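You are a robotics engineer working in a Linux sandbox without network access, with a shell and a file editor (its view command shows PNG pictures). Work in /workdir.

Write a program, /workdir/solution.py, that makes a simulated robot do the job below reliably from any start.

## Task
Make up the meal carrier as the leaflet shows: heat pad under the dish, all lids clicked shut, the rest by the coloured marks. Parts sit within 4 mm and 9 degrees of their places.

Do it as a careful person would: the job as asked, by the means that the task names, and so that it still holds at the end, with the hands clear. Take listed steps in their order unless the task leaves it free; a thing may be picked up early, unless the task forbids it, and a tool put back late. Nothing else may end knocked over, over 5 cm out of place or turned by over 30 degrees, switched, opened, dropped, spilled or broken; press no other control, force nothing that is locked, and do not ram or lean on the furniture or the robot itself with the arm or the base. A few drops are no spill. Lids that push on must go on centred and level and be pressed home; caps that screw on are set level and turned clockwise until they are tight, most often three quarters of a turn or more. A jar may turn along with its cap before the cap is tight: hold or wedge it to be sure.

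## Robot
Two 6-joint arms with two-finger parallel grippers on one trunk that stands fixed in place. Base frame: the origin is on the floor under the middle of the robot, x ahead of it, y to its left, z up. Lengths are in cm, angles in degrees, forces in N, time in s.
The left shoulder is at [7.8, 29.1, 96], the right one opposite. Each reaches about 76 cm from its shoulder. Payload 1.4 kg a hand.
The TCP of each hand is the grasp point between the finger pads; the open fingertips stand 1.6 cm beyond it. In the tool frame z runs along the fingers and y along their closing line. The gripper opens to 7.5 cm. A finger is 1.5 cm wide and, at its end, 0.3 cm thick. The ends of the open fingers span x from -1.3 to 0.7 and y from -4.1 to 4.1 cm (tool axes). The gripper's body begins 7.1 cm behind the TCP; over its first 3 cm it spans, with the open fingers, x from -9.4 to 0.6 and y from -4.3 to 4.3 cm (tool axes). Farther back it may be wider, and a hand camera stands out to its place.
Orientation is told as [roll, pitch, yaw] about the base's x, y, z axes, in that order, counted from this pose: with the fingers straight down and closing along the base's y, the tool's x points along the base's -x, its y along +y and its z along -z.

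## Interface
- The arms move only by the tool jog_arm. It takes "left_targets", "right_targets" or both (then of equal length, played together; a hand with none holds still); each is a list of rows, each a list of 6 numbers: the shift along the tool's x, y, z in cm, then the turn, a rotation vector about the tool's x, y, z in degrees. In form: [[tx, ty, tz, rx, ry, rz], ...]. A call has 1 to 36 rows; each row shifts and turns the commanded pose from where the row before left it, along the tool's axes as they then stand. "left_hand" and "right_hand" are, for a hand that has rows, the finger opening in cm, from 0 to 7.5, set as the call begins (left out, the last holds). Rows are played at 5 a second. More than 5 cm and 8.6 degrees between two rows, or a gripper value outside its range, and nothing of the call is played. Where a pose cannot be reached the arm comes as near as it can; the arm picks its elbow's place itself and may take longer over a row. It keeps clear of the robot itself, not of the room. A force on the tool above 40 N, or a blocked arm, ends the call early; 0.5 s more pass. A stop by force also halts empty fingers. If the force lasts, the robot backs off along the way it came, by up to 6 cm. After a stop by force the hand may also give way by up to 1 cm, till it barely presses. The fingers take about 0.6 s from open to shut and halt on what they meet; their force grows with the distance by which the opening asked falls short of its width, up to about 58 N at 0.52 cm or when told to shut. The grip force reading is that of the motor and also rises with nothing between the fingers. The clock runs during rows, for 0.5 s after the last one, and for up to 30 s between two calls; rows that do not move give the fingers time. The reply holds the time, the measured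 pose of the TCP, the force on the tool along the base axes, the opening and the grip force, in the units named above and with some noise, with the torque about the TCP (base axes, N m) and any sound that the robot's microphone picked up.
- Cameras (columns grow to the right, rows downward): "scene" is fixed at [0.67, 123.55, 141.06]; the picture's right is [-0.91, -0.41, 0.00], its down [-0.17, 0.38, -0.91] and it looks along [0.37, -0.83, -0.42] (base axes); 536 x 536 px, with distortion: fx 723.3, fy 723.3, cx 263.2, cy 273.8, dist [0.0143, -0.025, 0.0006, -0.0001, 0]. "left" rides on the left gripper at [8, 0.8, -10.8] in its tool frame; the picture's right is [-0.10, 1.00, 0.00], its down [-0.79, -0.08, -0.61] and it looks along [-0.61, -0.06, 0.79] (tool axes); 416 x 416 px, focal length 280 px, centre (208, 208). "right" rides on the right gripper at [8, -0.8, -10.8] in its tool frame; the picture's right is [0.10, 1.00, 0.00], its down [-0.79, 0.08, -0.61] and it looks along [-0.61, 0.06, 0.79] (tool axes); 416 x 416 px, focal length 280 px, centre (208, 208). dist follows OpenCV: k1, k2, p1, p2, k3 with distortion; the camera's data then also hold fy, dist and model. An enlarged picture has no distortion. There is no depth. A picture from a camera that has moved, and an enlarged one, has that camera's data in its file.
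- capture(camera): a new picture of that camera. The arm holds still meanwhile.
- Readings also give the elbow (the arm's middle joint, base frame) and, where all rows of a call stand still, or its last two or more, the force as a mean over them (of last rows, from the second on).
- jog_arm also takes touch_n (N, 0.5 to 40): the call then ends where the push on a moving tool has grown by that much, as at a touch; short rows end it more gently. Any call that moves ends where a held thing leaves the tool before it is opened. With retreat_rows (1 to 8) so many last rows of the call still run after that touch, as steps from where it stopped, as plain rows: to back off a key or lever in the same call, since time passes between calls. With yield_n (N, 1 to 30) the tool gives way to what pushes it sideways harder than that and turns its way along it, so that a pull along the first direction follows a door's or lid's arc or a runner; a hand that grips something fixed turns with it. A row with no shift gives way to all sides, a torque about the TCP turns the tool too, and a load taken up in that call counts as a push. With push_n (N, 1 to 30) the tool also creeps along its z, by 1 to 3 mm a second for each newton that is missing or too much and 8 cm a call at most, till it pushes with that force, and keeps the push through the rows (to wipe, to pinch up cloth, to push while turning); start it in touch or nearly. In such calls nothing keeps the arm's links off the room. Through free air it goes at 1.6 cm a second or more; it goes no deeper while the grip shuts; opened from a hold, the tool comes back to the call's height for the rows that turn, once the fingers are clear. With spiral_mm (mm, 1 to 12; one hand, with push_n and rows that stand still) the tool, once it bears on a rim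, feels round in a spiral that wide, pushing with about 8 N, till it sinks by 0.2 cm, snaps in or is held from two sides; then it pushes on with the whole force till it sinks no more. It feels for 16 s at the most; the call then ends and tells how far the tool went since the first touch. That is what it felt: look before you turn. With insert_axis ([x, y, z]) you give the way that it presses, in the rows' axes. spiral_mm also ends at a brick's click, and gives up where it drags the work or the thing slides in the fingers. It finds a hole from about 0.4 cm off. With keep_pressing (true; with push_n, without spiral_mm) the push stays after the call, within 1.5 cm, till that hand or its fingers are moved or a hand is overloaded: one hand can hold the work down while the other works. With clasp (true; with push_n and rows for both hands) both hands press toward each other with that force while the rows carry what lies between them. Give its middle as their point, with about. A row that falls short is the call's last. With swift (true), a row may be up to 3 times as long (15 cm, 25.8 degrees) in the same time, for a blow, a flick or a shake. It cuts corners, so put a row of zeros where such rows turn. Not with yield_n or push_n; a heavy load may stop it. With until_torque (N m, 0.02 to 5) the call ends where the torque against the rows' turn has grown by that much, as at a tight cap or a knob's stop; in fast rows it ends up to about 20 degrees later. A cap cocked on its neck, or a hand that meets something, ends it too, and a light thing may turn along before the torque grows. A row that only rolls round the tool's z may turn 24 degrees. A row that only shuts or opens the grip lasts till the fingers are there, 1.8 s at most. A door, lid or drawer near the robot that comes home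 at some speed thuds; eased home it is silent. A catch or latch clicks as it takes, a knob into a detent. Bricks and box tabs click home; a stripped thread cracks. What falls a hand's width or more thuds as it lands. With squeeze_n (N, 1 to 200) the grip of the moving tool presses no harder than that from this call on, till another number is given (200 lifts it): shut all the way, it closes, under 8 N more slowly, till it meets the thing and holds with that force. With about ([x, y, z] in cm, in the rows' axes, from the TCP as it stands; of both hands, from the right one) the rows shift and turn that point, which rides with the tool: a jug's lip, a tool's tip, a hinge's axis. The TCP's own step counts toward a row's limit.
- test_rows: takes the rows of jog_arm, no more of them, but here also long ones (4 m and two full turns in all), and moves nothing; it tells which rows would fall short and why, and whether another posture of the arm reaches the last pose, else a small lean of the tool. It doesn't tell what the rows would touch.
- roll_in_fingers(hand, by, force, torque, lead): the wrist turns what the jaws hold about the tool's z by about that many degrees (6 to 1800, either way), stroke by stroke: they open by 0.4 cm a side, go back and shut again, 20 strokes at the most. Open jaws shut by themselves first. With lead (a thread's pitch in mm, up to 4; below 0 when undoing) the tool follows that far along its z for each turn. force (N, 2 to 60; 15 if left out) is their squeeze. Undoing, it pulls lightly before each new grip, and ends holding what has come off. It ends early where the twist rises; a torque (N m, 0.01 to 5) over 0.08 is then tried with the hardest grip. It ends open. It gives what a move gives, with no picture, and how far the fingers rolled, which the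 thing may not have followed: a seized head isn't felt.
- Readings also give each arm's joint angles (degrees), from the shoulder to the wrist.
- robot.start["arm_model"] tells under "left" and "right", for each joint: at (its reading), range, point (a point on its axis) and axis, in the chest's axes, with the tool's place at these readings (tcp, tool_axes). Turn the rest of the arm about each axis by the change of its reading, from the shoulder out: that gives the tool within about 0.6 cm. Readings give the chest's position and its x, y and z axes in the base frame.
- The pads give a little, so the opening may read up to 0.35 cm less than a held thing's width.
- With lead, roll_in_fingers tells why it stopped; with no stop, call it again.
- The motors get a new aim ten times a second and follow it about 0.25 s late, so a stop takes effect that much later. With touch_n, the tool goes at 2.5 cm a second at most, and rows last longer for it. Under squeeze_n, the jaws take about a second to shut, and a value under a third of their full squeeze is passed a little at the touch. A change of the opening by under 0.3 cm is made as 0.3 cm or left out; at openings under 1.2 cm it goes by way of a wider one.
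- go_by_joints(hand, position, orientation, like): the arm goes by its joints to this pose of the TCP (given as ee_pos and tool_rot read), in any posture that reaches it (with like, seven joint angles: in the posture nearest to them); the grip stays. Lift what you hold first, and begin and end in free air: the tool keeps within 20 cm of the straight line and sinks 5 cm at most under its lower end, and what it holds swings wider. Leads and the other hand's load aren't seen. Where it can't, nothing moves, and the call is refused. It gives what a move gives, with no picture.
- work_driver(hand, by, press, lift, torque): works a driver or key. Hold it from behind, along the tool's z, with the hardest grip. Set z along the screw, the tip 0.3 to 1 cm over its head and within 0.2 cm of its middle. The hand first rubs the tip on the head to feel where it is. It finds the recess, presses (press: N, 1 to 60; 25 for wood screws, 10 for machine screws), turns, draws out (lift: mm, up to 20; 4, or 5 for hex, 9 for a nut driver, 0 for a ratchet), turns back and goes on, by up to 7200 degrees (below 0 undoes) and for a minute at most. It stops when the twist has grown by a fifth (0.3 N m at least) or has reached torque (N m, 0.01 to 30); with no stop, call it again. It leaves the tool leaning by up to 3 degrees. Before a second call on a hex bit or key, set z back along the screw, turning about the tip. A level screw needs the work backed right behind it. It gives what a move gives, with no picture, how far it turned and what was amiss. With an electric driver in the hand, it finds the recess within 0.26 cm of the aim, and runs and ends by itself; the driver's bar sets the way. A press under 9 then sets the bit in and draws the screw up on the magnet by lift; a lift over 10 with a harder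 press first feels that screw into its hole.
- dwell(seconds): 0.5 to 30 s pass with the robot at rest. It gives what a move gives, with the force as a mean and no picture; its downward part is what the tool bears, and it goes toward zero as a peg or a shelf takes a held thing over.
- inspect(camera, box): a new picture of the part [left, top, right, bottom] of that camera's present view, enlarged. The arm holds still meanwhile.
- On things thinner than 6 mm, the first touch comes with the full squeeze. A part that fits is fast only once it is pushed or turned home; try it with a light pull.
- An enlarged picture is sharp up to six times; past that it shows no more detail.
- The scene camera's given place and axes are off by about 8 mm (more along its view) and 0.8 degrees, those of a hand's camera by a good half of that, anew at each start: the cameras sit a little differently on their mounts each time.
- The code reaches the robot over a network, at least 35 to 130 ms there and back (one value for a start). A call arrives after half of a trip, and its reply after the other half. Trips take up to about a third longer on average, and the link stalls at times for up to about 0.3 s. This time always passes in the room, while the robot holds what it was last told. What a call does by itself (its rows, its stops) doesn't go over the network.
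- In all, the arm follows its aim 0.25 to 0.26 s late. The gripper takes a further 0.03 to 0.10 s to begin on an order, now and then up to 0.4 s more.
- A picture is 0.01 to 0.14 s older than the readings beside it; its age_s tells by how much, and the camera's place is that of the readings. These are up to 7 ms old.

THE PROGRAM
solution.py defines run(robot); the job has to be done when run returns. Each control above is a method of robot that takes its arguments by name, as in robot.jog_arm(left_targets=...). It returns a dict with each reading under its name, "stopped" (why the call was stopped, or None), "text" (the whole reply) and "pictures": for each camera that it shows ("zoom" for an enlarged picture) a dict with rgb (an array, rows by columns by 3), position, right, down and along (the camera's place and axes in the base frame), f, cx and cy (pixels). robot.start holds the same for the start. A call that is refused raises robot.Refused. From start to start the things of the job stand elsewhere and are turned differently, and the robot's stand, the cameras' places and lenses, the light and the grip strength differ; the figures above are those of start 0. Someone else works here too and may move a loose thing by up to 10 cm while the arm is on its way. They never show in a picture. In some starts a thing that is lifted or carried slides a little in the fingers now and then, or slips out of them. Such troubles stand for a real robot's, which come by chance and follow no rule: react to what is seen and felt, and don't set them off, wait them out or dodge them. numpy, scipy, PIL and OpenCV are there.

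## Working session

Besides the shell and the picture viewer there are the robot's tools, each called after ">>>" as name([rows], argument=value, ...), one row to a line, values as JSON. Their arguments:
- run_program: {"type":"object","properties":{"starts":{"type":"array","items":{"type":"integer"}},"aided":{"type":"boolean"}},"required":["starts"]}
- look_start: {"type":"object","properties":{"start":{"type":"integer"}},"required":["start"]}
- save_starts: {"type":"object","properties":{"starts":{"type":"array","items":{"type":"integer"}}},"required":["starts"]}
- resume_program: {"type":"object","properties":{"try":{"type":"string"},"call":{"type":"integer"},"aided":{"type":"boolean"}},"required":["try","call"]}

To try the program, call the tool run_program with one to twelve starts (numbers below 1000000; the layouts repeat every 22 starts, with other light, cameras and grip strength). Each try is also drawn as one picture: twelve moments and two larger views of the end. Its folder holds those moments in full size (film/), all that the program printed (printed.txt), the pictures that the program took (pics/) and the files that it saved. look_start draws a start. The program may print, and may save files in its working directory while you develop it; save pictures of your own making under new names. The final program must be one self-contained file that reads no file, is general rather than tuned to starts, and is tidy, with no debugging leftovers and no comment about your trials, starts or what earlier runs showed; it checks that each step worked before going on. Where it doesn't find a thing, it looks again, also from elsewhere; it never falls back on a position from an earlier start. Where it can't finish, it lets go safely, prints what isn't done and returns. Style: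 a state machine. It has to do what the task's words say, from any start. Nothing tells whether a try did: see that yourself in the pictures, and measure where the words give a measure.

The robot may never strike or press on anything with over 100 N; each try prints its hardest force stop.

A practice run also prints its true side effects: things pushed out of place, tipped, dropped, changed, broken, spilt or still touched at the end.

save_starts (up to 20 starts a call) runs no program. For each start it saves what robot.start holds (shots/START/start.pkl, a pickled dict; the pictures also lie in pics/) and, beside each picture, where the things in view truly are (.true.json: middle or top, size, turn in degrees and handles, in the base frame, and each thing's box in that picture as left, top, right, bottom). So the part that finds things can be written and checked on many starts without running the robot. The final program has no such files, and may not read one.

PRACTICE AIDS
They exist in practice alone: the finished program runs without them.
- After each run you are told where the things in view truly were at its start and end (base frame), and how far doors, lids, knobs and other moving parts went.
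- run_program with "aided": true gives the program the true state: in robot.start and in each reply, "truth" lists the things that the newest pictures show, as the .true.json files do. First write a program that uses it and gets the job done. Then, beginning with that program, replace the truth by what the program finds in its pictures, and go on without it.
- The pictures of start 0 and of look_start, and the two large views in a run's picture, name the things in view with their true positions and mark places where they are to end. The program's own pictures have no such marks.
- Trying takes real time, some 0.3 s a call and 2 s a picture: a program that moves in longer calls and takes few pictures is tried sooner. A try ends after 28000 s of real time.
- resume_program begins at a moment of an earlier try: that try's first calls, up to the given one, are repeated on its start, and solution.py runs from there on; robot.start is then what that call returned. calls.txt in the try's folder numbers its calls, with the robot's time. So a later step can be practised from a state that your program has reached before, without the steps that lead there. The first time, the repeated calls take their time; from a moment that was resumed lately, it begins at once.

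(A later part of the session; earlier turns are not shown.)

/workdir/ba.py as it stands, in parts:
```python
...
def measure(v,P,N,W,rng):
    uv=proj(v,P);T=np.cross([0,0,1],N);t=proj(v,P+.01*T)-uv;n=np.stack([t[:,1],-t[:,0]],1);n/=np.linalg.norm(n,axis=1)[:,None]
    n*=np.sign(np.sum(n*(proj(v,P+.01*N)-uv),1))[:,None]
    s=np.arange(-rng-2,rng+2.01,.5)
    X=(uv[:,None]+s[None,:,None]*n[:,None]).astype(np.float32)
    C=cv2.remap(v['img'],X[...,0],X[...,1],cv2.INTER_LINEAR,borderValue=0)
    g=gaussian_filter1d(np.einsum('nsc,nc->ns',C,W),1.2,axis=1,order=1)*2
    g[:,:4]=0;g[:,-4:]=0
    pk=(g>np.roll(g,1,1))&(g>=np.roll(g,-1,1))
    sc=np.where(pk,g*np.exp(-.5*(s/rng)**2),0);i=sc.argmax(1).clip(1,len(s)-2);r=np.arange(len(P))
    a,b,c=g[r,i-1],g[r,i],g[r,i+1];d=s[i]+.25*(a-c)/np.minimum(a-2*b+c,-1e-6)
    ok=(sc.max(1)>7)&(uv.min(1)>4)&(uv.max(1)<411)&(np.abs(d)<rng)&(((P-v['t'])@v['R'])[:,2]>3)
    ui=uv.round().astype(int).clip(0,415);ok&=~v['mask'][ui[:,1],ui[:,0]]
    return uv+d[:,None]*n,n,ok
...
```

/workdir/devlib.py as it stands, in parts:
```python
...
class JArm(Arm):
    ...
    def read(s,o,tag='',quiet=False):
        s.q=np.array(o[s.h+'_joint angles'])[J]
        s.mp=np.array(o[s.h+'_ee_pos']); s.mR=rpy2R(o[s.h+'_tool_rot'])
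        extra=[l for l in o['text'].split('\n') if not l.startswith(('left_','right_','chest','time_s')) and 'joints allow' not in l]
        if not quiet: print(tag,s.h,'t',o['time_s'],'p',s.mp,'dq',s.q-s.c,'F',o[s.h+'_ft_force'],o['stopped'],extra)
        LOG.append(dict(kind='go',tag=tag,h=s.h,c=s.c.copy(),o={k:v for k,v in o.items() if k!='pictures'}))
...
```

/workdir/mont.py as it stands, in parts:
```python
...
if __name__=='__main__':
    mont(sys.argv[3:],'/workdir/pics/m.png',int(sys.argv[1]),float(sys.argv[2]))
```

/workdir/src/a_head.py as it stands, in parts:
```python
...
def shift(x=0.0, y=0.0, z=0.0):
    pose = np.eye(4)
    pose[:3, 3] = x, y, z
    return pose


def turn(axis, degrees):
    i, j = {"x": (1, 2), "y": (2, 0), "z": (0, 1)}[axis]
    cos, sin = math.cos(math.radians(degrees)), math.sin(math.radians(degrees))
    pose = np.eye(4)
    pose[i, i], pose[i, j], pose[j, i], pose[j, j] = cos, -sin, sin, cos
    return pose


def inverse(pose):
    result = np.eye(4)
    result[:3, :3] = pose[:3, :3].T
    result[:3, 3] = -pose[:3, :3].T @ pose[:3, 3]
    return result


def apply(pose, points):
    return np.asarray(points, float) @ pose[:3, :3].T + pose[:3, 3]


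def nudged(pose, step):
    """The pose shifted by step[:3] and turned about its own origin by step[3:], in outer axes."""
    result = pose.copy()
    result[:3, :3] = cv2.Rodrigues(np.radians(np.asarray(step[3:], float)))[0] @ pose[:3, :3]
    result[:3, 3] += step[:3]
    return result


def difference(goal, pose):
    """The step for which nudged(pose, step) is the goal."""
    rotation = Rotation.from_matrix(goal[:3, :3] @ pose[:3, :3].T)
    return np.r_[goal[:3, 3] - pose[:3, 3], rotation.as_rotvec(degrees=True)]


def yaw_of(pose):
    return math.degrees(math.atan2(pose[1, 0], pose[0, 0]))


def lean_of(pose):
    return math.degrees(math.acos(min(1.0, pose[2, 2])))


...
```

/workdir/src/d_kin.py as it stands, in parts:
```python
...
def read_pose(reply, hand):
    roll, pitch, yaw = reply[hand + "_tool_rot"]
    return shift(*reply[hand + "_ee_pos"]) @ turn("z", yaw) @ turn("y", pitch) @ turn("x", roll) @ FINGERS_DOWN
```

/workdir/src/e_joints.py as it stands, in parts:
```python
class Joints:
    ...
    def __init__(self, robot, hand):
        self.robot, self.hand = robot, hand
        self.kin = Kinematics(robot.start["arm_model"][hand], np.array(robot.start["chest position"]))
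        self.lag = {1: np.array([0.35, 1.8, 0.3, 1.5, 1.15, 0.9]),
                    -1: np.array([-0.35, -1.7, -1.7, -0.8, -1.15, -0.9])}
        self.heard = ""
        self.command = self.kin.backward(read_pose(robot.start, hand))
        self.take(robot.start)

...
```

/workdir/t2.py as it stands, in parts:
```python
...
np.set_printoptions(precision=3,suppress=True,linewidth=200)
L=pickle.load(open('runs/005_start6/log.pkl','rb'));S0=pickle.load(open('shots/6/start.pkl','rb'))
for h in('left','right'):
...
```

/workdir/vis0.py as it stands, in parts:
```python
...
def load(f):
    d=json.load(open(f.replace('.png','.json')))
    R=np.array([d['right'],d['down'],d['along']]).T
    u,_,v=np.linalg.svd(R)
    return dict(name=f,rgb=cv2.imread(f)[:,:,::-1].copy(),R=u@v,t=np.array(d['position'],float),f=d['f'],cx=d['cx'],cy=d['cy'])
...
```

```bash
cd /workdir && cat > src/b_shapes.py <<'E'

# ---------------------------------------------------------------- shapes

def outline(half_x, half_y, radius, per_corner=12):
    """Points round a rounded rectangle, anticlockwise."""
    angle = (np.arange(4)[:, None] + np.linspace(0, 1, per_corner + 1)).ravel() * np.pi / 2
    corner = np.repeat([[1, 1], [-1, 1], [-1, -1], [1, -1]], per_corner + 1, axis=0)
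    return corner * [half_x - radius, half_y - radius] + radius * np.c_[np.cos(angle), np.sin(angle)]


def sample_loop(corners, spacing):
    """Evenly spaced points along a closed polygon, and its direction at each."""
    steps = np.roll(corners, -1, axis=0) - corners
    lengths = np.linalg.norm(steps, axis=1) + 1e-9
    ends = np.cumsum(lengths)
    count = int(np.clip(ends[-1] / spacing, 20, 110))
    along = (np.arange(count) + 0.5) * ends[-1] / count
    i = np.searchsorted(ends, along)
    directions = steps[i] / lengths[i, None]
    return corners[i] + directions * (along - ends[i] + lengths[i])[:, None], directions


class Solid:
    """A convex stack of rounded rectangles, each given as height, half sizes and corner radius."""

    def __init__(self, colour, layers, at=(0, 0), hollows=()):
        self.colour, self.at, self.hollows = colour, np.array(at, float), hollows
        self.layers = np.array(layers, float)
        self.corners = np.vstack([np.c_[outline(a, b, r) + at, np.full(52, z)] for z, a, b, r in layers])
        self.low, self.high = self.layers[0, 0], self.layers[-1, 0]
        _, self.half_x, self.half_y, self.radius = self.layers[np.argmax(self.layers[:, 1])]
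        self.middle = np.r_[self.at, (self.low + self.high) / 2]
        self.bound = np.linalg.norm(self.corners - self.middle, axis=1).max()

    def distance(self, points):
        local = np.abs(points - self.middle)
        x, y = local[..., 0] - self.half_x + self.radius, local[..., 1] - self.half_y + self.radius
        side = np.hypot(np.maximum(x, 0), np.maximum(y, 0)) + np.minimum(np.maximum(x, y), 0) - self.radius
        end = local[..., 2] - (self.high - self.low) / 2
        result = np.hypot(np.maximum(side, 0), np.maximum(end, 0)) + np.minimum(np.maximum(side, end), 0)
        for hollow in self.hollows:
            result = np.maximum(result, -hollow.distance(points))
        return result

    def hides(self, points, eye, margin):
        rays = eye - points
        lengths = np.linalg.norm(rays, axis=1)
        rays = rays / lengths[:, None]
        nearest = np.sum((self.middle - points) * rays, axis=1)
        close = np.linalg.norm(points + rays * nearest[:, None] - self.middle, axis=1) < self.bound + margin
        first = np.clip(nearest - self.bound, 0.25, lengths)[close]
        last = np.clip(nearest + self.bound, 0.25, lengths)[close]
        along = first[:, None] + (last - first)[:, None] * np.linspace(0, 1, 32) ** 1.5
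        result = np.zeros(len(points), bool)
        result[close] = self.distance(points[close, None] + rays[close, None] * along[..., None]).min(axis=1) < margin
        return result


def disc(colour, radius, low, high, bevel=0.0, at=(0, 0)):
    top = radius - bevel
    layers = [(low, radius, radius, radius), (high - bevel, radius, radius, radius), (high, top, top, top)]
    return Solid(colour, layers if bevel else layers[:2], at)


def block(colour, half_x, half_y, radius, low, high, rounding=0.0, at=(0, 0), hollows=()):
    layers = []
    for angle in np.radians([-90, -60, -30, 0, 0, 30, 60, 90] if rounding else [-90, 90]):
        lower = len(layers) < (4 if rounding else 1)
        inset = rounding * (1 - math.cos(angle))
        height = (low + rounding if lower else high - rounding) + rounding * math.sin(angle)
        layers.append((height, half_x - inset, half_y - inset, max(radius - inset, 0.01)))
    return Solid(colour, layers, at, hollows)


class Line:
    """A level closed line on a thing, with the colours within and without where they are known."""

    def __init__(self, half_x, half_y, radius, height, at=(0, 0), within=None, without=None):
        corners = np.c_[outline(half_x, half_y, radius) + at, np.full(52, height)]
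        self.points, self.directions = sample_loop(corners, 0.35)
        self.change = np.zeros(3) if within is None else np.subtract(without, within)


def ring(radius, height, at=(0, 0), within=None, without=None):
    return Line(radius, radius, radius, height, at, within, without)


class Thing:
    def __init__(self, name, solids, lines=()):
        self.name, self.solids, self.lines = name, solids, lines
        self.height = max(solid.high for solid in solids)
        self.pose = None

    def distance(self, points):
        local = apply(inverse(self.pose), points)
        return np.min([solid.distance(local) for solid in self.solids], axis=0)


GREY, DARK, WHITE = (118, 121, 130), (45, 46, 50), (235, 232, 228)
ORANGE, GREEN, YELLOW, TEAL = (215, 125, 45), (70, 160, 70), (220, 195, 55), (50, 160, 165)
GOLD, PURPLE, BROWN, PINK = (215, 185, 75), (140, 75, 165), (135, 85, 55), (230, 145, 175)
RED, BLUE, CRUST = (205, 55, 50), (50, 105, 200), (190, 130, 55)

# Round pockets: colour of the mark, place, radius of the hole, radii of the mark, depth.
ROUND_POCKETS = {
    "soup pot": (ORANGE, (8.8, 13.5), 2.6, 2.6, 3.1, 2.5),
    "pea pot": (GREEN, (8.8, 5.3), 2.6, 2.6, 3.1, 2.5),
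    "custard pot": (YELLOW, (8.8, -2.9), 2.6, 2.6, 3.1, 2.5),
    "cup": (TEAL, (8.8, -12.5), 2.6, 2.6, 3.1, 3.0),
    "butter": (GOLD, (1.8, -8.2), 1.9, 1.9, 2.3, 1.0),
    "jam": (PURPLE, (-3.8, -8.2), 1.9, 1.9, 2.3, 1.0),
    "salt": (WHITE, (3.0, -14.8), 1.2, 1.2, 1.6, 2.0),
    "pepper": (BROWN, (-0.8, -14.8), 1.2, 1.2, 1.6, 2.0),
    "peg": (PINK, (-4.8, -14.8), 0.45, 0.9, 1.3, 1.8),
}
# Oblong pockets: colour of the stripe on the floor, place, half sizes, depth.
OBLONG_POCKETS = {
    "dish": (None, (-1.0, 10.3), 4.4, 5.9, 3.0),
    "roll": (None, (-1.0, -0.7), 4.45, 2.7, 1.2),
    "fork": (RED, (-9.7, 8.8), 1.5, 8.1, 0.8),
    "spoon": (BLUE, (-9.7, -8.8), 1.5, 8.1, 0.8),
}
TRAY_FLOOR = -3.2


def make_carrier():
    hollows, lines = [], []
    for colour, at, hole, inner, outer, depth in ROUND_POCKETS.values():
        hollows.append(disc(None, hole, -depth, 5, at=at))
        lines += [ring(outer, 0, at, colour, GREY), ring(inner, 0, at, DARK if hole == inner else GREY, colour)]
    for stripe, at, half_x, half_y, depth in OBLONG_POCKETS.values():
        hollows.append(block(None, half_x, half_y, 0.3, -depth, 5, at=at))
        lines.append(Line(half_x, half_y, 0.3, 0, at, DARK, GREY))
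        if stripe:
            lines.append(Line(0.4, 7.5, 0.01, 0.03 - depth, at, stripe, GREY))
    carrier = Thing("carrier", [block(None, 13, 18, 1.5, -3.6, 0, hollows=hollows)], lines)
    carrier.pose = np.eye(4)
    return carrier

E
cat > src/c_vision.py <<'E'

# ---------------------------------------------------------------- seeing

def chroma(rgb):
    """Two numbers for a colour that do not change with the shading."""
    log = np.log(np.asarray(rgb, np.float32) + 12)
    return np.stack([(log[..., 0] - log[..., 1]) * 0.707, (log[..., 0] + log[..., 1] - 2 * log[..., 2]) * 0.408], -1)


def look_up(image, pixels):
    flat = np.asarray(pixels, np.float32).reshape(-1, 2)
    padded = np.zeros((-(-len(flat) // 512) * 512 or 512, 2), np.float32)
    padded[:len(flat)] = flat
    values = cv2.remap(image, padded.reshape(-1, 512, 2), None, cv2.INTER_LINEAR)
    return values.reshape(len(padded), -1)[:len(flat)].reshape(pixels.shape[:-1] + image.shape[2:])


class View:
    """A picture with its camera's pose; `free` is 1 where the robot's own hand is not in the way."""

    def __init__(self, picture, pose, balance):
        self.rgb = picture["rgb"].astype(np.float32) * np.float32(balance)
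        self.pose, self.focal = pose, picture["f"]
        self.centre = np.array([picture["cx"], picture["cy"]]) - 0.5
        self.free = np.zeros(self.rgb.shape[:2], np.float32)
        self.free[4:-4, 4:-4] = 1
        self.chroma = chroma(cv2.GaussianBlur(self.rgb, (0, 0), 0.8))
        self.grain = self.edge_directions()

    def edge_directions(self):
        """Near an edge, the unit vector at twice the angle of its normal; elsewhere about zero."""
        log = np.log(self.rgb + 25)
        fine, wide = cv2.GaussianBlur(log, (0, 0), 0.9), cv2.GaussianBlur(log, (0, 0), 3)
        dx, dy = (cv2.Sobel(fine - 0.7 * wide, cv2.CV_32F, *order) / 8 for order in ((1, 0), (0, 1)))
        xx, yy, xy = (np.sum(product, axis=2) for product in (dx * dx, dy * dy, dx * dy))
        grain = np.dstack([xx - yy, 2 * xy]) / (xx + yy + 0.0008)[..., None]
        return cv2.GaussianBlur(grain, (0, 0), 1.3)

    def project(self, points):
        local = (points - self.pose[:3, 3]) @ self.pose[:3, :3]
        return self.centre + self.focal * local[..., :2] / np.maximum(local[..., 2:], 0.5)

    def cover(self, corners, border=7):
        hull = cv2.convexHull(np.clip(self.project(corners), -3000, 3000).round().astype(np.int32))
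        cv2.fillConvexPoly(self.free, hull, 0)
        cv2.polylines(self.free, [hull], True, 0, border)


class Edges:
    """Points on the edges that a view should show of a thing, in the thing's own frame."""

    def __init__(self, thing, pose, view, others=()):
        points, directions, changes, hues, owners = [], [], [], [], []

        def add(where, way, change, hue, owner):
            for column, value in zip((points, directions, changes, hues), (where, way, change, hue)):
                column.append(np.broadcast_to(value, (len(where), len(np.atleast_2d(value)[0]))))
            owners.append(np.full(len(where), owner))

        for number, solid in enumerate(thing.solids):
            if solid.colour is not None:
                hull = cv2.convexHull(view.project(apply(pose, solid.corners)).astype(np.float32),
                                      clockwise=True, returnPoints=False).ravel()
                hue = chroma(solid.colour)
                add(*sample_loop(solid.corners[hull], 0.3), np.zeros(3), hue * (np.linalg.norm(hue) > 0.2), number)
        for line in thing.lines:
            add(line.points, line.directions, line.change, np.zeros(2), -1)
        self.points, self.directions, self.changes, self.hues = map(np.vstack, (points, directions, changes, hues))
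        owners = np.concatenate(owners)
        world, eye = apply(pose, self.points), view.pose[:3, 3]
        seen = look_up(view.free, view.project(world)) > 0.9
        for number, solid in enumerate(thing.solids):
            test = seen & (owners != number)
            seen[test] = ~solid.hides(self.points[test], apply(inverse(pose), eye), -0.03)
        for other in others:
            back = inverse(other.pose)
            for solid in other.solids:
                margin = 0.0 if solid.hollows else 0.12
                seen[seen] = ~solid.hides(apply(back, world[seen]), apply(back, eye), margin)
        self.share = seen.mean()
        self.points, self.directions = self.points[seen], self.directions[seen]
        self.changes, self.hues = self.changes[seen], self.hues[seen]

    def pixels(self, pose, view):
        """Where the points fall in the picture, and the outward normals there."""
        pixels = view.project(apply(pose, self.points))
        along = view.project(apply(pose, self.points + 0.01 * self.directions)) - pixels
        return pixels, along[:, ::-1] * [-1, 1] / (np.linalg.norm(along, axis=1, keepdims=True) + 1e-9)

    def measure(self, pose, view, reach):
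        """For each point, how many pixels farther out the picture's edge lies, and whether there is one."""
        pixels, normals = self.pixels(pose, view)
        offsets = np.arange(-reach - 3, reach + 3.01, 0.5)
        probes = pixels[:, None] + offsets[:, None] * normals[:, None]
        slope = gaussian_filter1d(look_up(view.rgb, probes), 1.3, axis=1, order=1, mode="nearest") * 2
        strength = np.linalg.norm(slope, axis=2) + 1e-6
        known = np.linalg.norm(self.changes, axis=1, keepdims=True)
        agreement = np.einsum("nsc,nc->ns", slope, self.changes / (known + 1e-9)) / strength
        weight = np.where(known > 0, np.clip(2.5 * agreement - 0.75, 0, 1), 1)
        tint = np.einsum("nsc,nc->ns", look_up(view.chroma, probes), self.hues)
        fall = (np.roll(tint, 4, axis=1) - np.roll(tint, -4, axis=1)) / (np.sum(self.hues ** 2, axis=1)[:, None] + 1e-9)
        weight = weight * np.where(self.hues.any(axis=1)[:, None], np.clip(0.1 + 3 * fall, 0.05, 1), 1)
        peak = (strength > np.roll(strength, 1, axis=1)) & (strength >= np.roll(strength, -1, axis=1))
        merit = peak * (np.abs(offsets) <= reach) * weight * strength ** 2 / (strength ** 2 + 80)
        merit *= look_up(view.free, probes) > 0.9
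        best = np.argmax(merit * np.exp(-0.5 * (offsets / reach) ** 2), axis=1).clip(1, len(offsets) - 2)
        rows = np.arange(len(best))
        before, top, after = (strength[rows, best + k] for k in (-1, 0, 1))
        found = offsets[best] + 0.25 * np.clip((before - after) / np.minimum(before - 2 * top + after, -1e-6), -1, 1)
        return found, merit[rows, best] > 0.1


class Fit:
    """Refines a thing's pose by its edges in some views, from a guess with the given covariance."""

    def __init__(self, thing, guess, covariance, views, others=(), reaches=(5, 3, 2, 2), start=None):
        prior = np.linalg.inv(covariance)
        self.pose = guess if start is None else start
        for number, reach in enumerate(reaches):
            if number % 2 == 0:
                edges = [Edges(thing, self.pose, view, others) for view in views]
            rows, misses, count = [np.zeros((0, 6))], [np.zeros(0)], 0
            for edge, view in zip(edges, views):
                if len(edge.points):
                    found, good = edge.measure(self.pose, view, reach)
                    rows.append(self.gradient(edge, view)[good])
                    misses.append(found[good])
                    count += len(good)
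            rows, misses = np.vstack(rows), np.concatenate(misses)
            step, pull = np.zeros(6), prior @ difference(guess, self.pose)
            for scale in (0.5, 0.3, 0.2, 0.2):
                weight = 1 / (1 + ((misses - rows @ step) / (scale * reach)) ** 2)
                information = prior + rows.T @ (rows * weight[:, None]) / 0.8 ** 2
                step = np.linalg.solve(information, rows.T @ (misses * weight) / 0.8 ** 2 + pull)
            self.pose = nudged(self.pose, step)
        self.covariance = np.linalg.inv(information)
        self.count, self.hits = count, int(np.sum(np.abs(misses - rows @ step) < 0.8))
        self.quality = self.hits / max(count, 20)

    def gradient(self, edge, view):
        world = apply(self.pose, edge.points)
        pixels, normals = edge.pixels(self.pose, view)
        depth = (world - view.pose[:3, 3]) @ view.pose[:3, 2]
        local = np.c_[normals * view.focal, -np.sum(normals * (pixels - view.centre), axis=1)] / depth[:, None]
        push = local @ view.pose[:3, :3].T
        return np.c_[push, np.radians(np.cross(world - self.pose[:3, 3], push))]


def spread(*deviations):
    return np.diag(np.square(deviations))


def search_carrier(view, heights):
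    """The carrier's rough pose: the level place at which its coloured marks match the picture best."""
    cells = 3
    ahead = view.pose[:2, 3] + 22 * view.pose[:2, 2] / np.linalg.norm(view.pose[:2, 2])
    grid = np.mgrid[-36:36:1 / cells, -36:36:1 / cells].transpose(1, 2, 0) + ahead
    marks = []
    for yaw in range(-30, 31, 3):
        mark = np.zeros((38 * cells, 44 * cells, 2), np.float32)
        for colour, at, _, inner, outer, _ in ROUND_POCKETS.values():
            x, y = (apply(turn("z", yaw), (*at, 0))[:2] + (19, 22)) * cells * 16
            cv2.circle(mark, (int(y), int(x)), int((inner + outer) * cells * 8), chroma(colour).tolist(), 1, cv2.LINE_8, 4)
        marks.append((yaw, cv2.GaussianBlur(mark, (0, 0), 0.8)))
    best = (-1, None)
    for height in heights:
        pixels = view.project(np.dstack([grid, np.full(grid.shape[:2], height)]))
        flat = look_up(view.chroma, pixels)
        flat = flat - cv2.GaussianBlur(flat, (0, 0), 2.5)
        flat *= (look_up(view.free, pixels) / (np.linalg.norm(flat, axis=2) + 0.12))[..., None]
        for yaw, mark in marks:
            _, match, _, (column, row) = cv2.minMaxLoc(cv2.matchTemplate(flat, mark, cv2.TM_CCORR))
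            if match > best[0]:
                best = (match, shift(*(grid[row, column] + (19, 22)), height) @ turn("z", yaw))
    return best[1]

E
cat > dv.py <<'E'
import pickle,json,glob,time,os,sys
def use(*names):
    for f in sorted(glob.glob('/workdir/src/*.py')):
        if not names or os.path.basename(f)[0] in names: exec(compile(open(f).read(),f,'exec'),globals())
import numpy as np, cv2
np.set_printoptions(precision=2,suppress=True,linewidth=200)
def loadpic(f):
    d=json.load(open(f.replace('.png','.json')));d['rgb']=cv2.imread(f)[:,:,::-1].copy();return d
def campose(p):
    C=np.eye(4);u,_,v=np.linalg.svd(np.c_[p['right'],p['down'],p['along']]);C[:3,:3]=u@v;C[:3,3]=p['position'];return C
def overlay(view,items,s=2,others=(),crop=None,reach=2):
    im=cv2.resize((view.rgb*(.75+.25*view.free[...,None])).clip(0,255).astype(np.uint8),None,fx=s,fy=s,interpolation=cv2.INTER_CUBIC);A=[]
    for th,pose in items:
        e=Edges(th,pose,view,[o for o in others if o is not th])
        if not len(e.points): continue
        px,n=e.pixels(pose,view);d,ok=e.measure(pose,view,reach);A.append(px)
        for p,nn,dd,o in zip(px,n,d,ok):
            cv2.circle(im,tuple((((p+.5)*s-.5)*16).round().astype(int).tolist()),16 if s<4 else 22,(0,255,0) if o and abs(dd)<.8 else (255,255,0) if o else (255,0,0),-1,cv2.LINE_AA,4)
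    if crop and A:
        A=np.vstack(A);c=(A.min(0)+A.max(0))/2*s;h=max(np.ptp(A,axis=0).max()*s*.65,20)
        im=cv2.resize(cv2.getRectSubPix(im,(int(2*h),int(2*h)),tuple(map(float,c))),(crop,crop),interpolation=cv2.INTER_AREA)
    elif crop: im=cv2.resize(im,(crop,crop))
    return im
def sheet(ims,cols,f='/workdir/pics/m.png',labels=None):
    h=max(i.shape[0] for i in ims);w=max(i.shape[1] for i in ims);W=np.zeros((h*-(-len(ims)//cols),w*cols,3),np.uint8)
    for k,i in enumerate(ims):
        W[k//cols*h:k//cols*h+i.shape[0],k%cols*w:k%cols*w+i.shape[1]]=i
        if labels: cv2.putText(W,str(labels[k]),(k%cols*w+3,k//cols*h+13),0,.45,(255,255,0),1,cv2.LINE_AA)
    cv2.imwrite(f,W[:,:,::-1])
E
cat > t3.py <<'E'
exec(open('dv.py').read());use('a','b','c','d')
C=make_carrier();ims=[]
for f in ['runs/003_start0/pics/002_left.png','runs/005_start6/pics/304_left.png','runs/005_start6/pics/349_right.png','shots/4/pics/000_left.png','shots/8/pics/000_left.png','shots/11/pics/000_left.png']:
    p=loadpic(f);v=View(p,campose(p),(1,1,1));v.free[300:]=0
    t=time.time();g=search_carrier(v,np.arange(70,90,2));t1=time.time()
    F=Fit(C,g,spread(2,2,2,4,4,4),[v],reaches=(12,9,6,4,3,2,2,2));print(g[:3,3],yaw_of(g),F.pose[:3,3],yaw_of(F.pose),lean_of(F.pose),F.count,F.hits,t1-t,time.time()-t1,np.sqrt(np.diag(F.covariance)))
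    ims.append(overlay(v,[(C,F.pose)],s=1.5))
sheet(ims,3)
E
python3 t3.py
```

```text
[51.16  6.39 78.  ] 0.0 [50.13  6.29 79.59] 0.5587083280847305 2.6997081346405754 1281 932 0.5231480598449707 0.09451770782470703 [0.02 0.01 0.02 0.08 0.07 0.05]
[51.34  6.83 80.  ] -3.0000000000000004 [51.5   6.46 80.08] -1.1234562872142049 2.682248288389388 729 702 0.5194668769836426 0.059549570083618164 [0.01 0.01 0.01 0.05 0.07 0.04]
[49.93  4.66 80.  ] 3.0000000000000004 [50.94  4.98 79.36] 0.8070056777148763 1.5857617184970891 1076 894 0.5227735042572021 0.08209466934204102 [0.01 0.01 0.01 0.04 0.05 0.03]
[47.95 16.17 78.  ] 3.0000000000000004 [47.89 16.48 78.42] 1.5992480267235156 2.9937823418821767 1229 979 0.5192487239837646 0.09006690979003906 [0.02 0.01 0.02 0.08 0.08 0.05]
[52.27  5.53 82.  ] -3.0000000000000004 [52.63  5.04 81.31] -0.9411648198453711 2.901528736842766 1281 913 0.5134837627410889 0.09370589256286621 [0.02 0.01 0.02 0.1  0.09 0.07]
[48.35  6.54 80.  ] 0.0 [47.36  7.38 80.96] -2.7308277945608075 2.903796188011578 1140 943 0.5206589698791504 0.08607983589172363 [0.01 0.01 0.02 0.07 0.09 0.04]
```

View /workdir/pics/m.png

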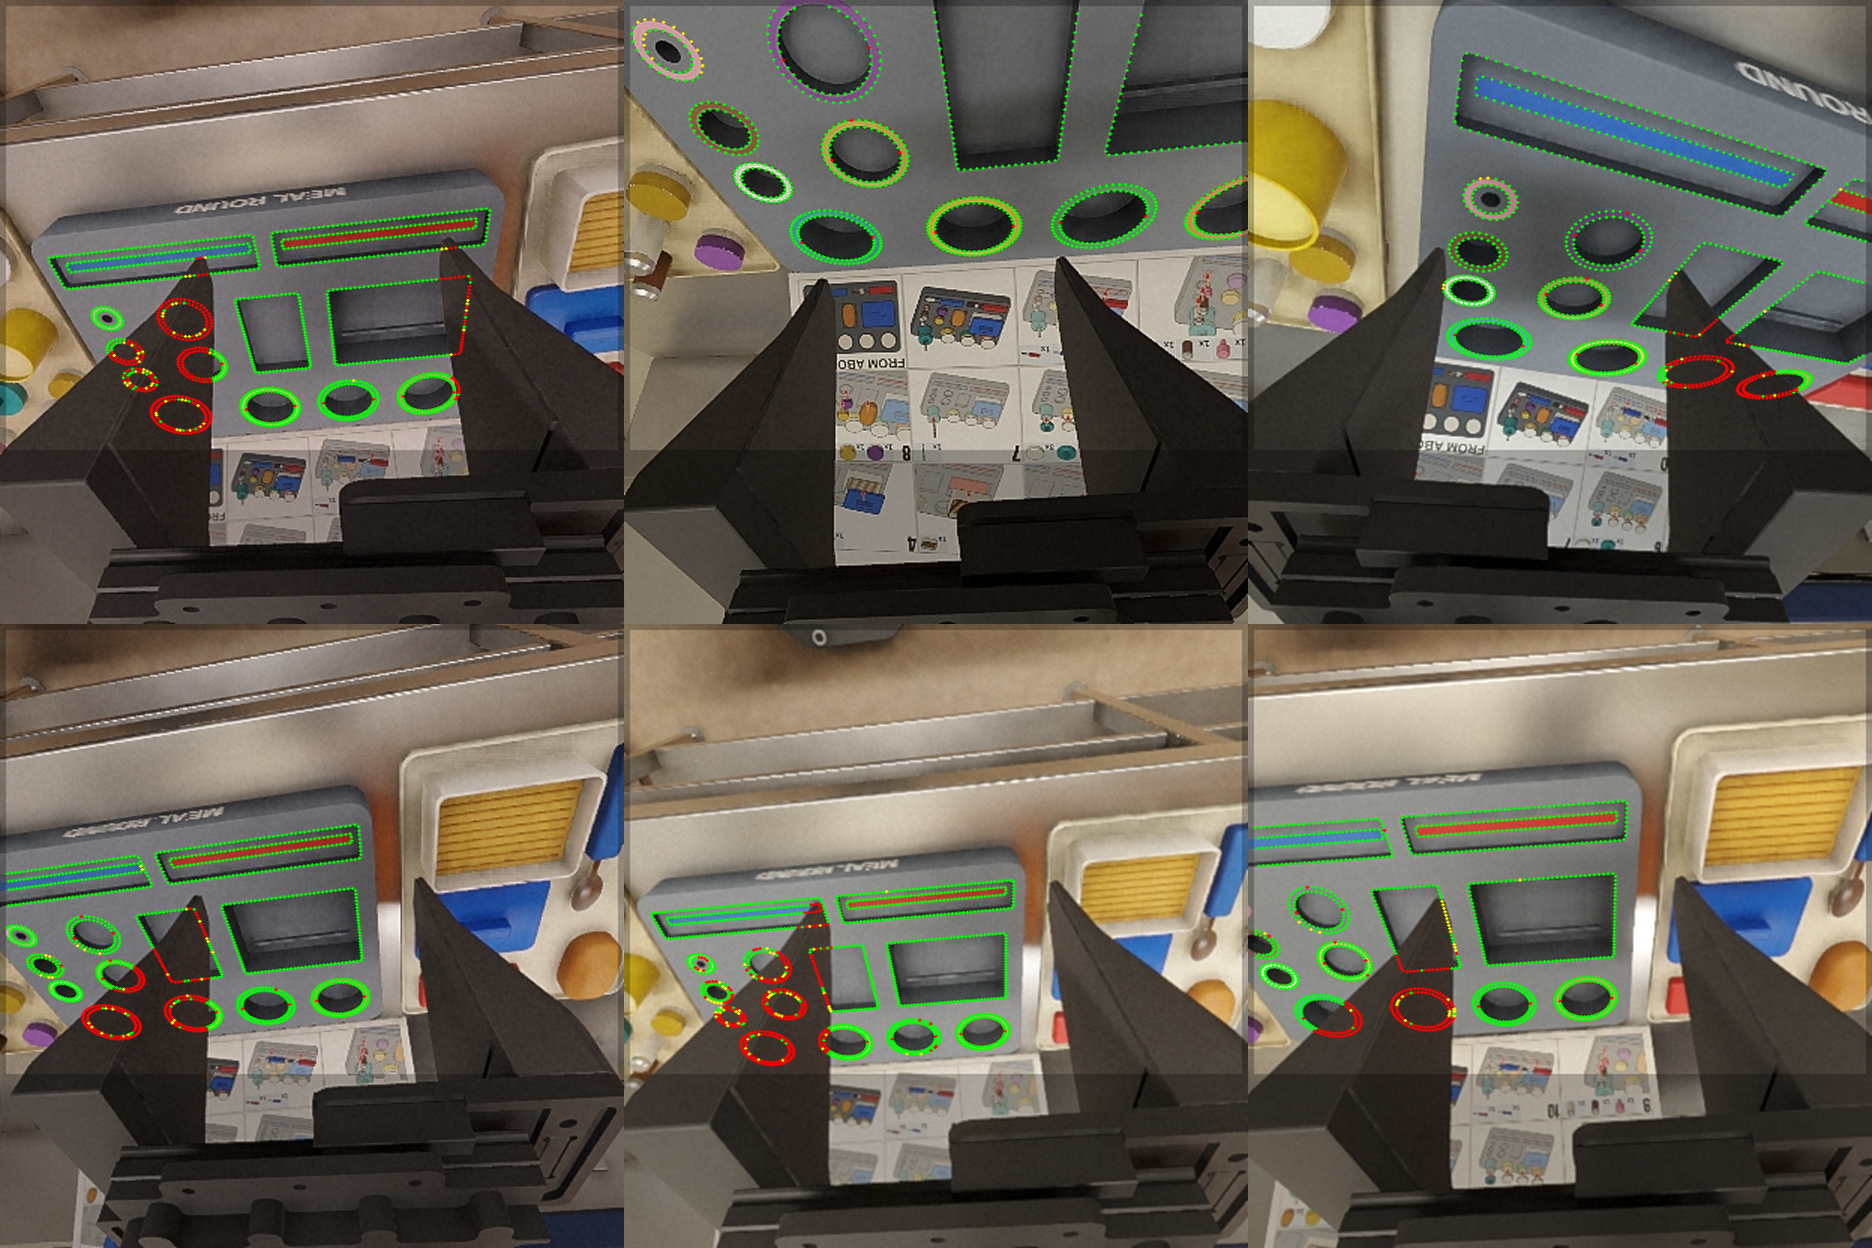

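```bash
cd /workdir && cat > t4.py <<'E'
exec(open('dv.py').read());use('a','b','c','d')
ims=[]
for f in ['140_left','145_left','149_left','151_right','156_right','160_right']:
    p=loadpic(f'runs/007_start3/pics/{f}.png');im=(255*(p['rgb']/255.)**.6).astype(np.uint8)
    if f[:3] in('140','151'): x0=90
    else: x0=110
    c=cv2.resize(im[145:265,x0:x0+220],None,fx=4,fy=4,interpolation=cv2.INTER_CUBIC)
    for x in range(x0,x0+220,10):
        for y in range(150,265,10): cv2.circle(c,(int((x-x0+.5)*4),int((y-145+.5)*4)),3 if x%50==0 and y%50==0 else 1,(255,0,0),-1)
    ims.append(c)
sheet([ims[i] for i in (0,3,1,4,2,5)],2)
E
python3 t4.py
```

```text
(no output)
```

View /workdir/pics/m.png

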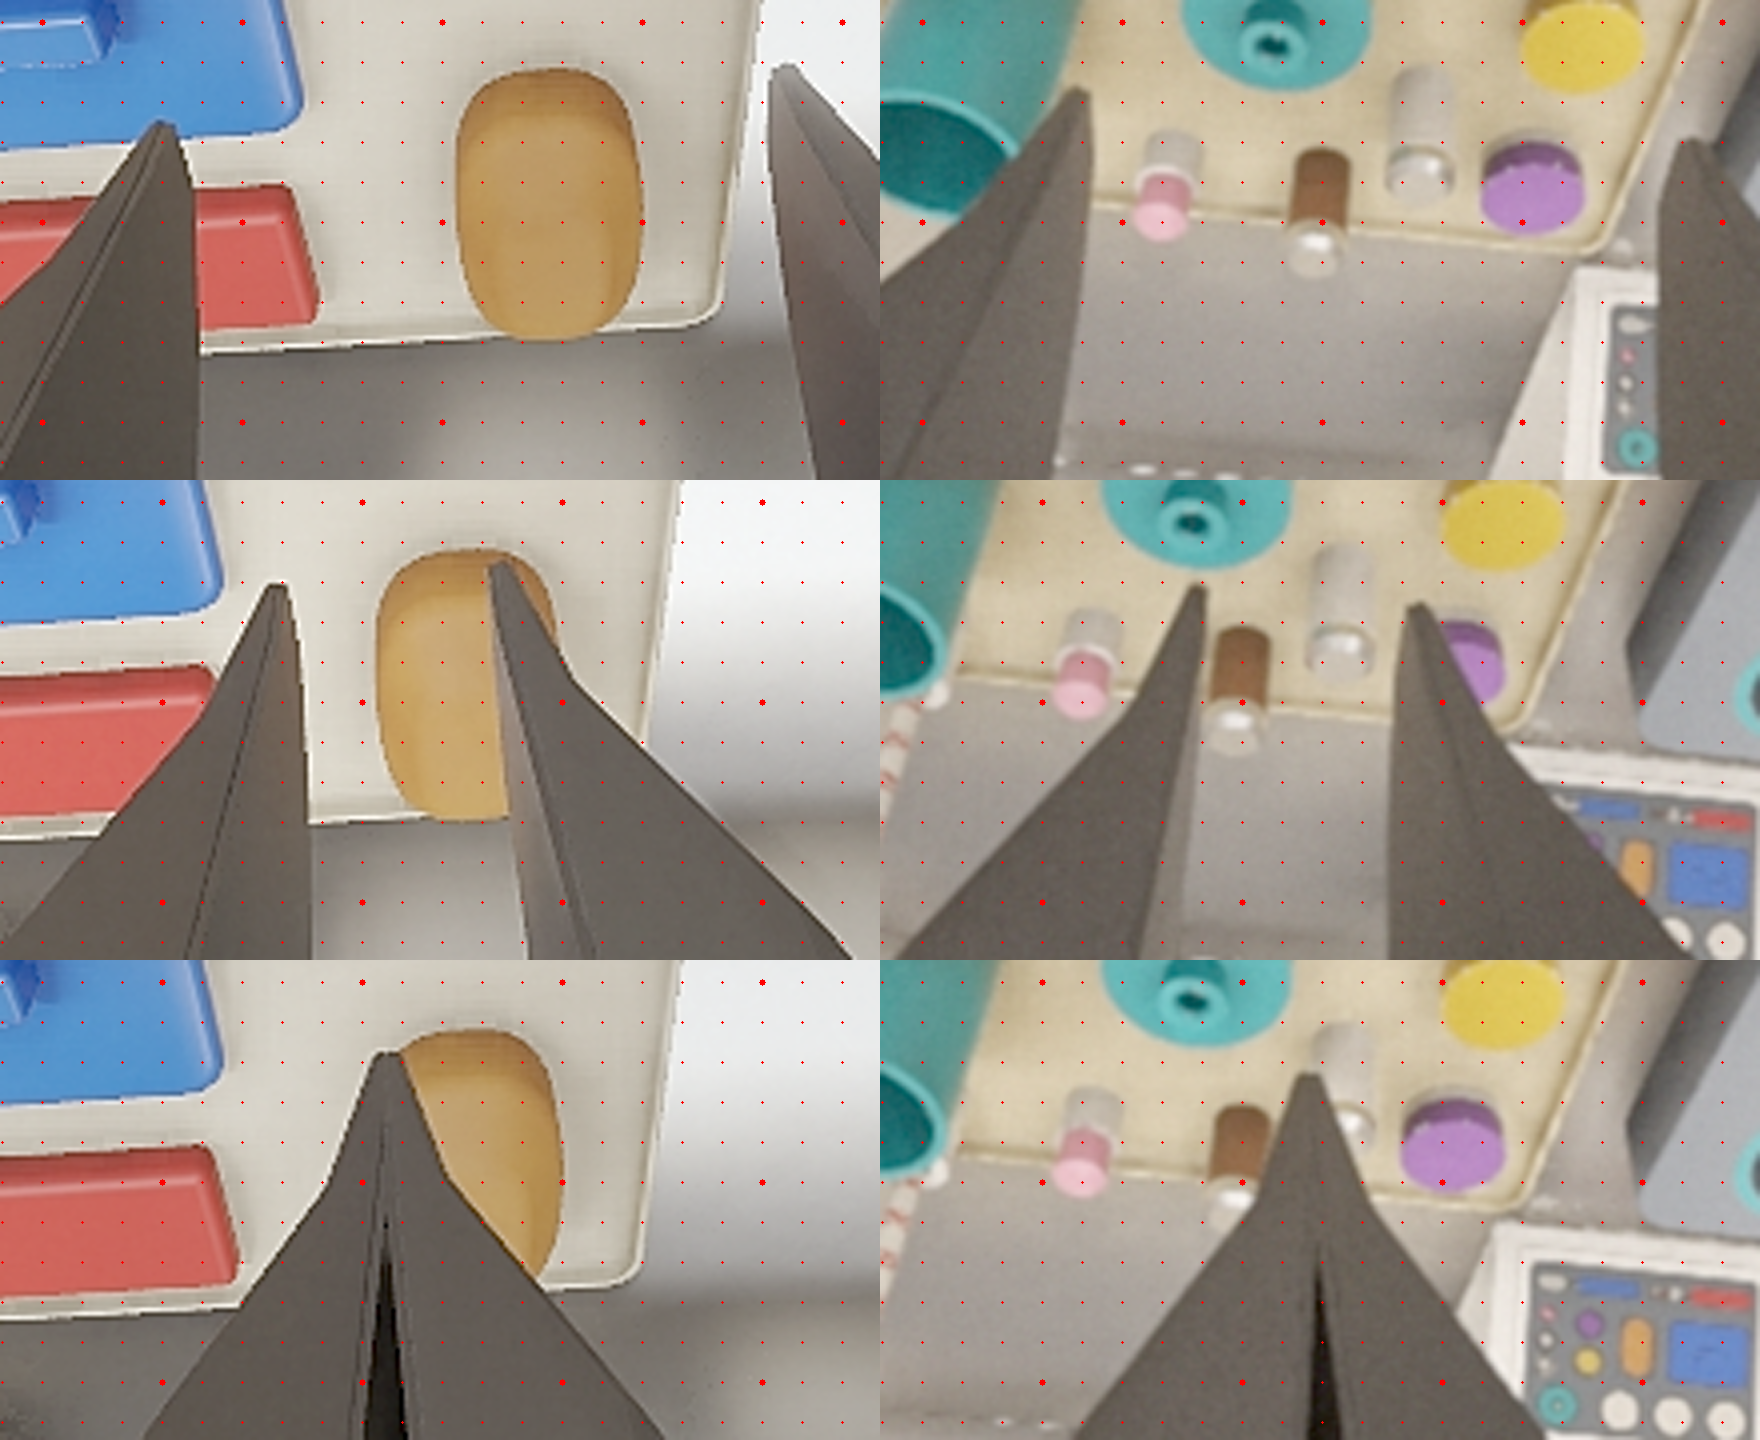

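```bash
cd /workdir && cat > t5.py <<'E'
exec(open('dv.py').read());use('a','b','c','d')
from scipy.optimize import least_squares
import scipy.sparse as sp
data=[];M={}
for h in('left','right'):
    A=[]
    for d in sorted(glob.glob('shots/*')):
        S=pickle.load(open(d+'/start.pkl','rb'));p=S['pictures'][h];A.append(inverse(read_pose(S,h))@campose(p));data.append([h,d+h,7.5,p])
    M[h]=nudged(A[0],np.mean([difference(a,A[0]) for a in A],0))
for f,w in zip('140_left 143_left 145_left 149_left 151_right 153_right 156_right 160_right'.split(),(7.5,5,2.5,0)*2):
    data.append([f[4:],'shots/3'+f[4:],w,loadpic(f'runs/007_start3/pics/{f}.png')])
keys=sorted(set(d[1] for d in data));X=np.zeros((len(keys),6))
G=np.array([[.65,1.9,-4.5],[.6,.65,-.8],[.3,.2,1.6],[.3,0,1.6],[-.7,0,1.6],[-4,.2,-2.6]]);G0=G.copy()
class E(Edges):
    def __init__(s,G,w):
        P=[];D=[]
        for sg in(1,-1):
            Q=(G+[0,w/2,0])*[1,sg,1]
            for k,(n,a,b) in enumerate([(14,.1,.9),(12,.1,.9),(3,.3,.7),(3,.3,.7),(14,.1,.95)]):
                if (k==4 and w<2) or (k==3 and w<5): continue
                d=Q[k+1]-Q[k];P.append(Q[k]+d*np.linspace(a,b,n)[:,None]);D.append(np.tile(d/np.linalg.norm(d)*sg,(n,1)))
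        s.points=np.vstack(P);s.directions=np.vstack(D);s.changes=np.ones((len(s.points),3));s.hues=np.zeros((len(s.points),2))
V=[View(d[3],M[d[0]],(1,1,1)) for d in data];I=np.eye(4)
for it,reach in enumerate((22,16,10,6,4,3,2,2,2)):
    obs=[]
    for d,v in zip(data,V):
        v.pose=nudged(M[d[0]],X[keys.index(d[1])]);e=E(G,d[2]);px,n=e.pixels(I,v);f,ok=e.measure(I,v,reach);obs.append((px+f[:,None]*n,n,ok))
    def res(x):
        g=x[:18].reshape(6,3);XX=x[18:].reshape(-1,6);out=[];Es={w:E(g,w).points for w in(7.5,5,2.5,0)}
        for d,v,(m,n,ok) in zip(data,V,obs):
            v.pose=nudged(M[d[0]],XX[keys.index(d[1])]);r=np.sum((v.project(Es[d[2]])-m)*n,1)*ok;s=reach/5
            out.append(np.sign(r)*s*np.sqrt(np.log1p((r/s)**2))/.3*(3 if d[1][:7]=='shots/3' else 1))
        W=np.ones((6,3))*(1 if it>2 else 100);W[[0,5,1],2]=30;W[3,1]=W[4,1]=30
        return np.concatenate(out+[((g-G0)*W).ravel(),(XX/[.3,.3,.3,.3,.3,.3]).ravel()])
    x=np.r_[G.ravel(),X.ravel()];r0=res(x);S=sp.lil_matrix((len(r0),len(x)));S[:,:18]=1;i=0
    for d,o in zip(data,obs): k=keys.index(d[1]);S[i:i+len(o[2]),18+6*k:24+6*k]=1;i+=len(o[2])
    for j in range(len(x)): S[i+j,j]=1
    r=least_squares(res,x,jac_sparsity=S,max_nfev=12,x_scale='jac');G=r.x[:18].reshape(6,3);X=r.x[18:].reshape(-1,6)
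    print(it,np.median(np.abs(r.fun[:i]))*.3)
print(G);print(X.mean(0),X.std(0));print(X[keys.index('shots/3left')],X[keys.index('shots/3right')],np.abs(X).max(0))
ims=[]
for d,v in list(zip(data,V))[-16:]:
    v.pose=nudged(M[d[0]],X[keys.index(d[1])]);e=E(G,d[2]);px,n=e.pixels(I,v);f,ok=e.measure(I,v,2);im=v.rgb.astype(np.uint8)
    for p,o,ff in zip(px,ok,f): cv2.circle(im,tuple(p.round().astype(int).tolist()),1,(0,255,0) if o and abs(ff)<.8 else (255,0,0),-1)
    ims.append(im[130:])
sheet(ims,4)
E
time python3 t5.py
```

```text
0 0.5426446201543585
1 0.23530340604011055
2 0.16961279998786086
3 0.14410026339531798
4 0.13122870104483464
5 0.11351266474038317
6 0.1082137659060461
7 0.10586747433317355
8 0.10150735052009274
[[ 0.76  2.1  -4.5 ]
 [ 0.66  0.73 -0.95]
 [ 0.66  0.24  1.79]
 [ 0.54  0.02  1.82]
 [-0.63 -0.04  1.6 ]
 [-4.37  0.17 -2.6 ]]
[ 0.01 -0.02  0.24  0.02  0.03 -0.01] [0.36 0.25 0.48 0.26 0.3  0.22]
[-0.43 -0.05  0.3  -0.19  0.11  0.35] [-0.15 -0.25  0.11  0.39  0.1   0.48] [1.   0.51 1.12 0.61 0.67 0.52]
real	0m10.821s
user	0m10.526s
sys	0m0.464s
```

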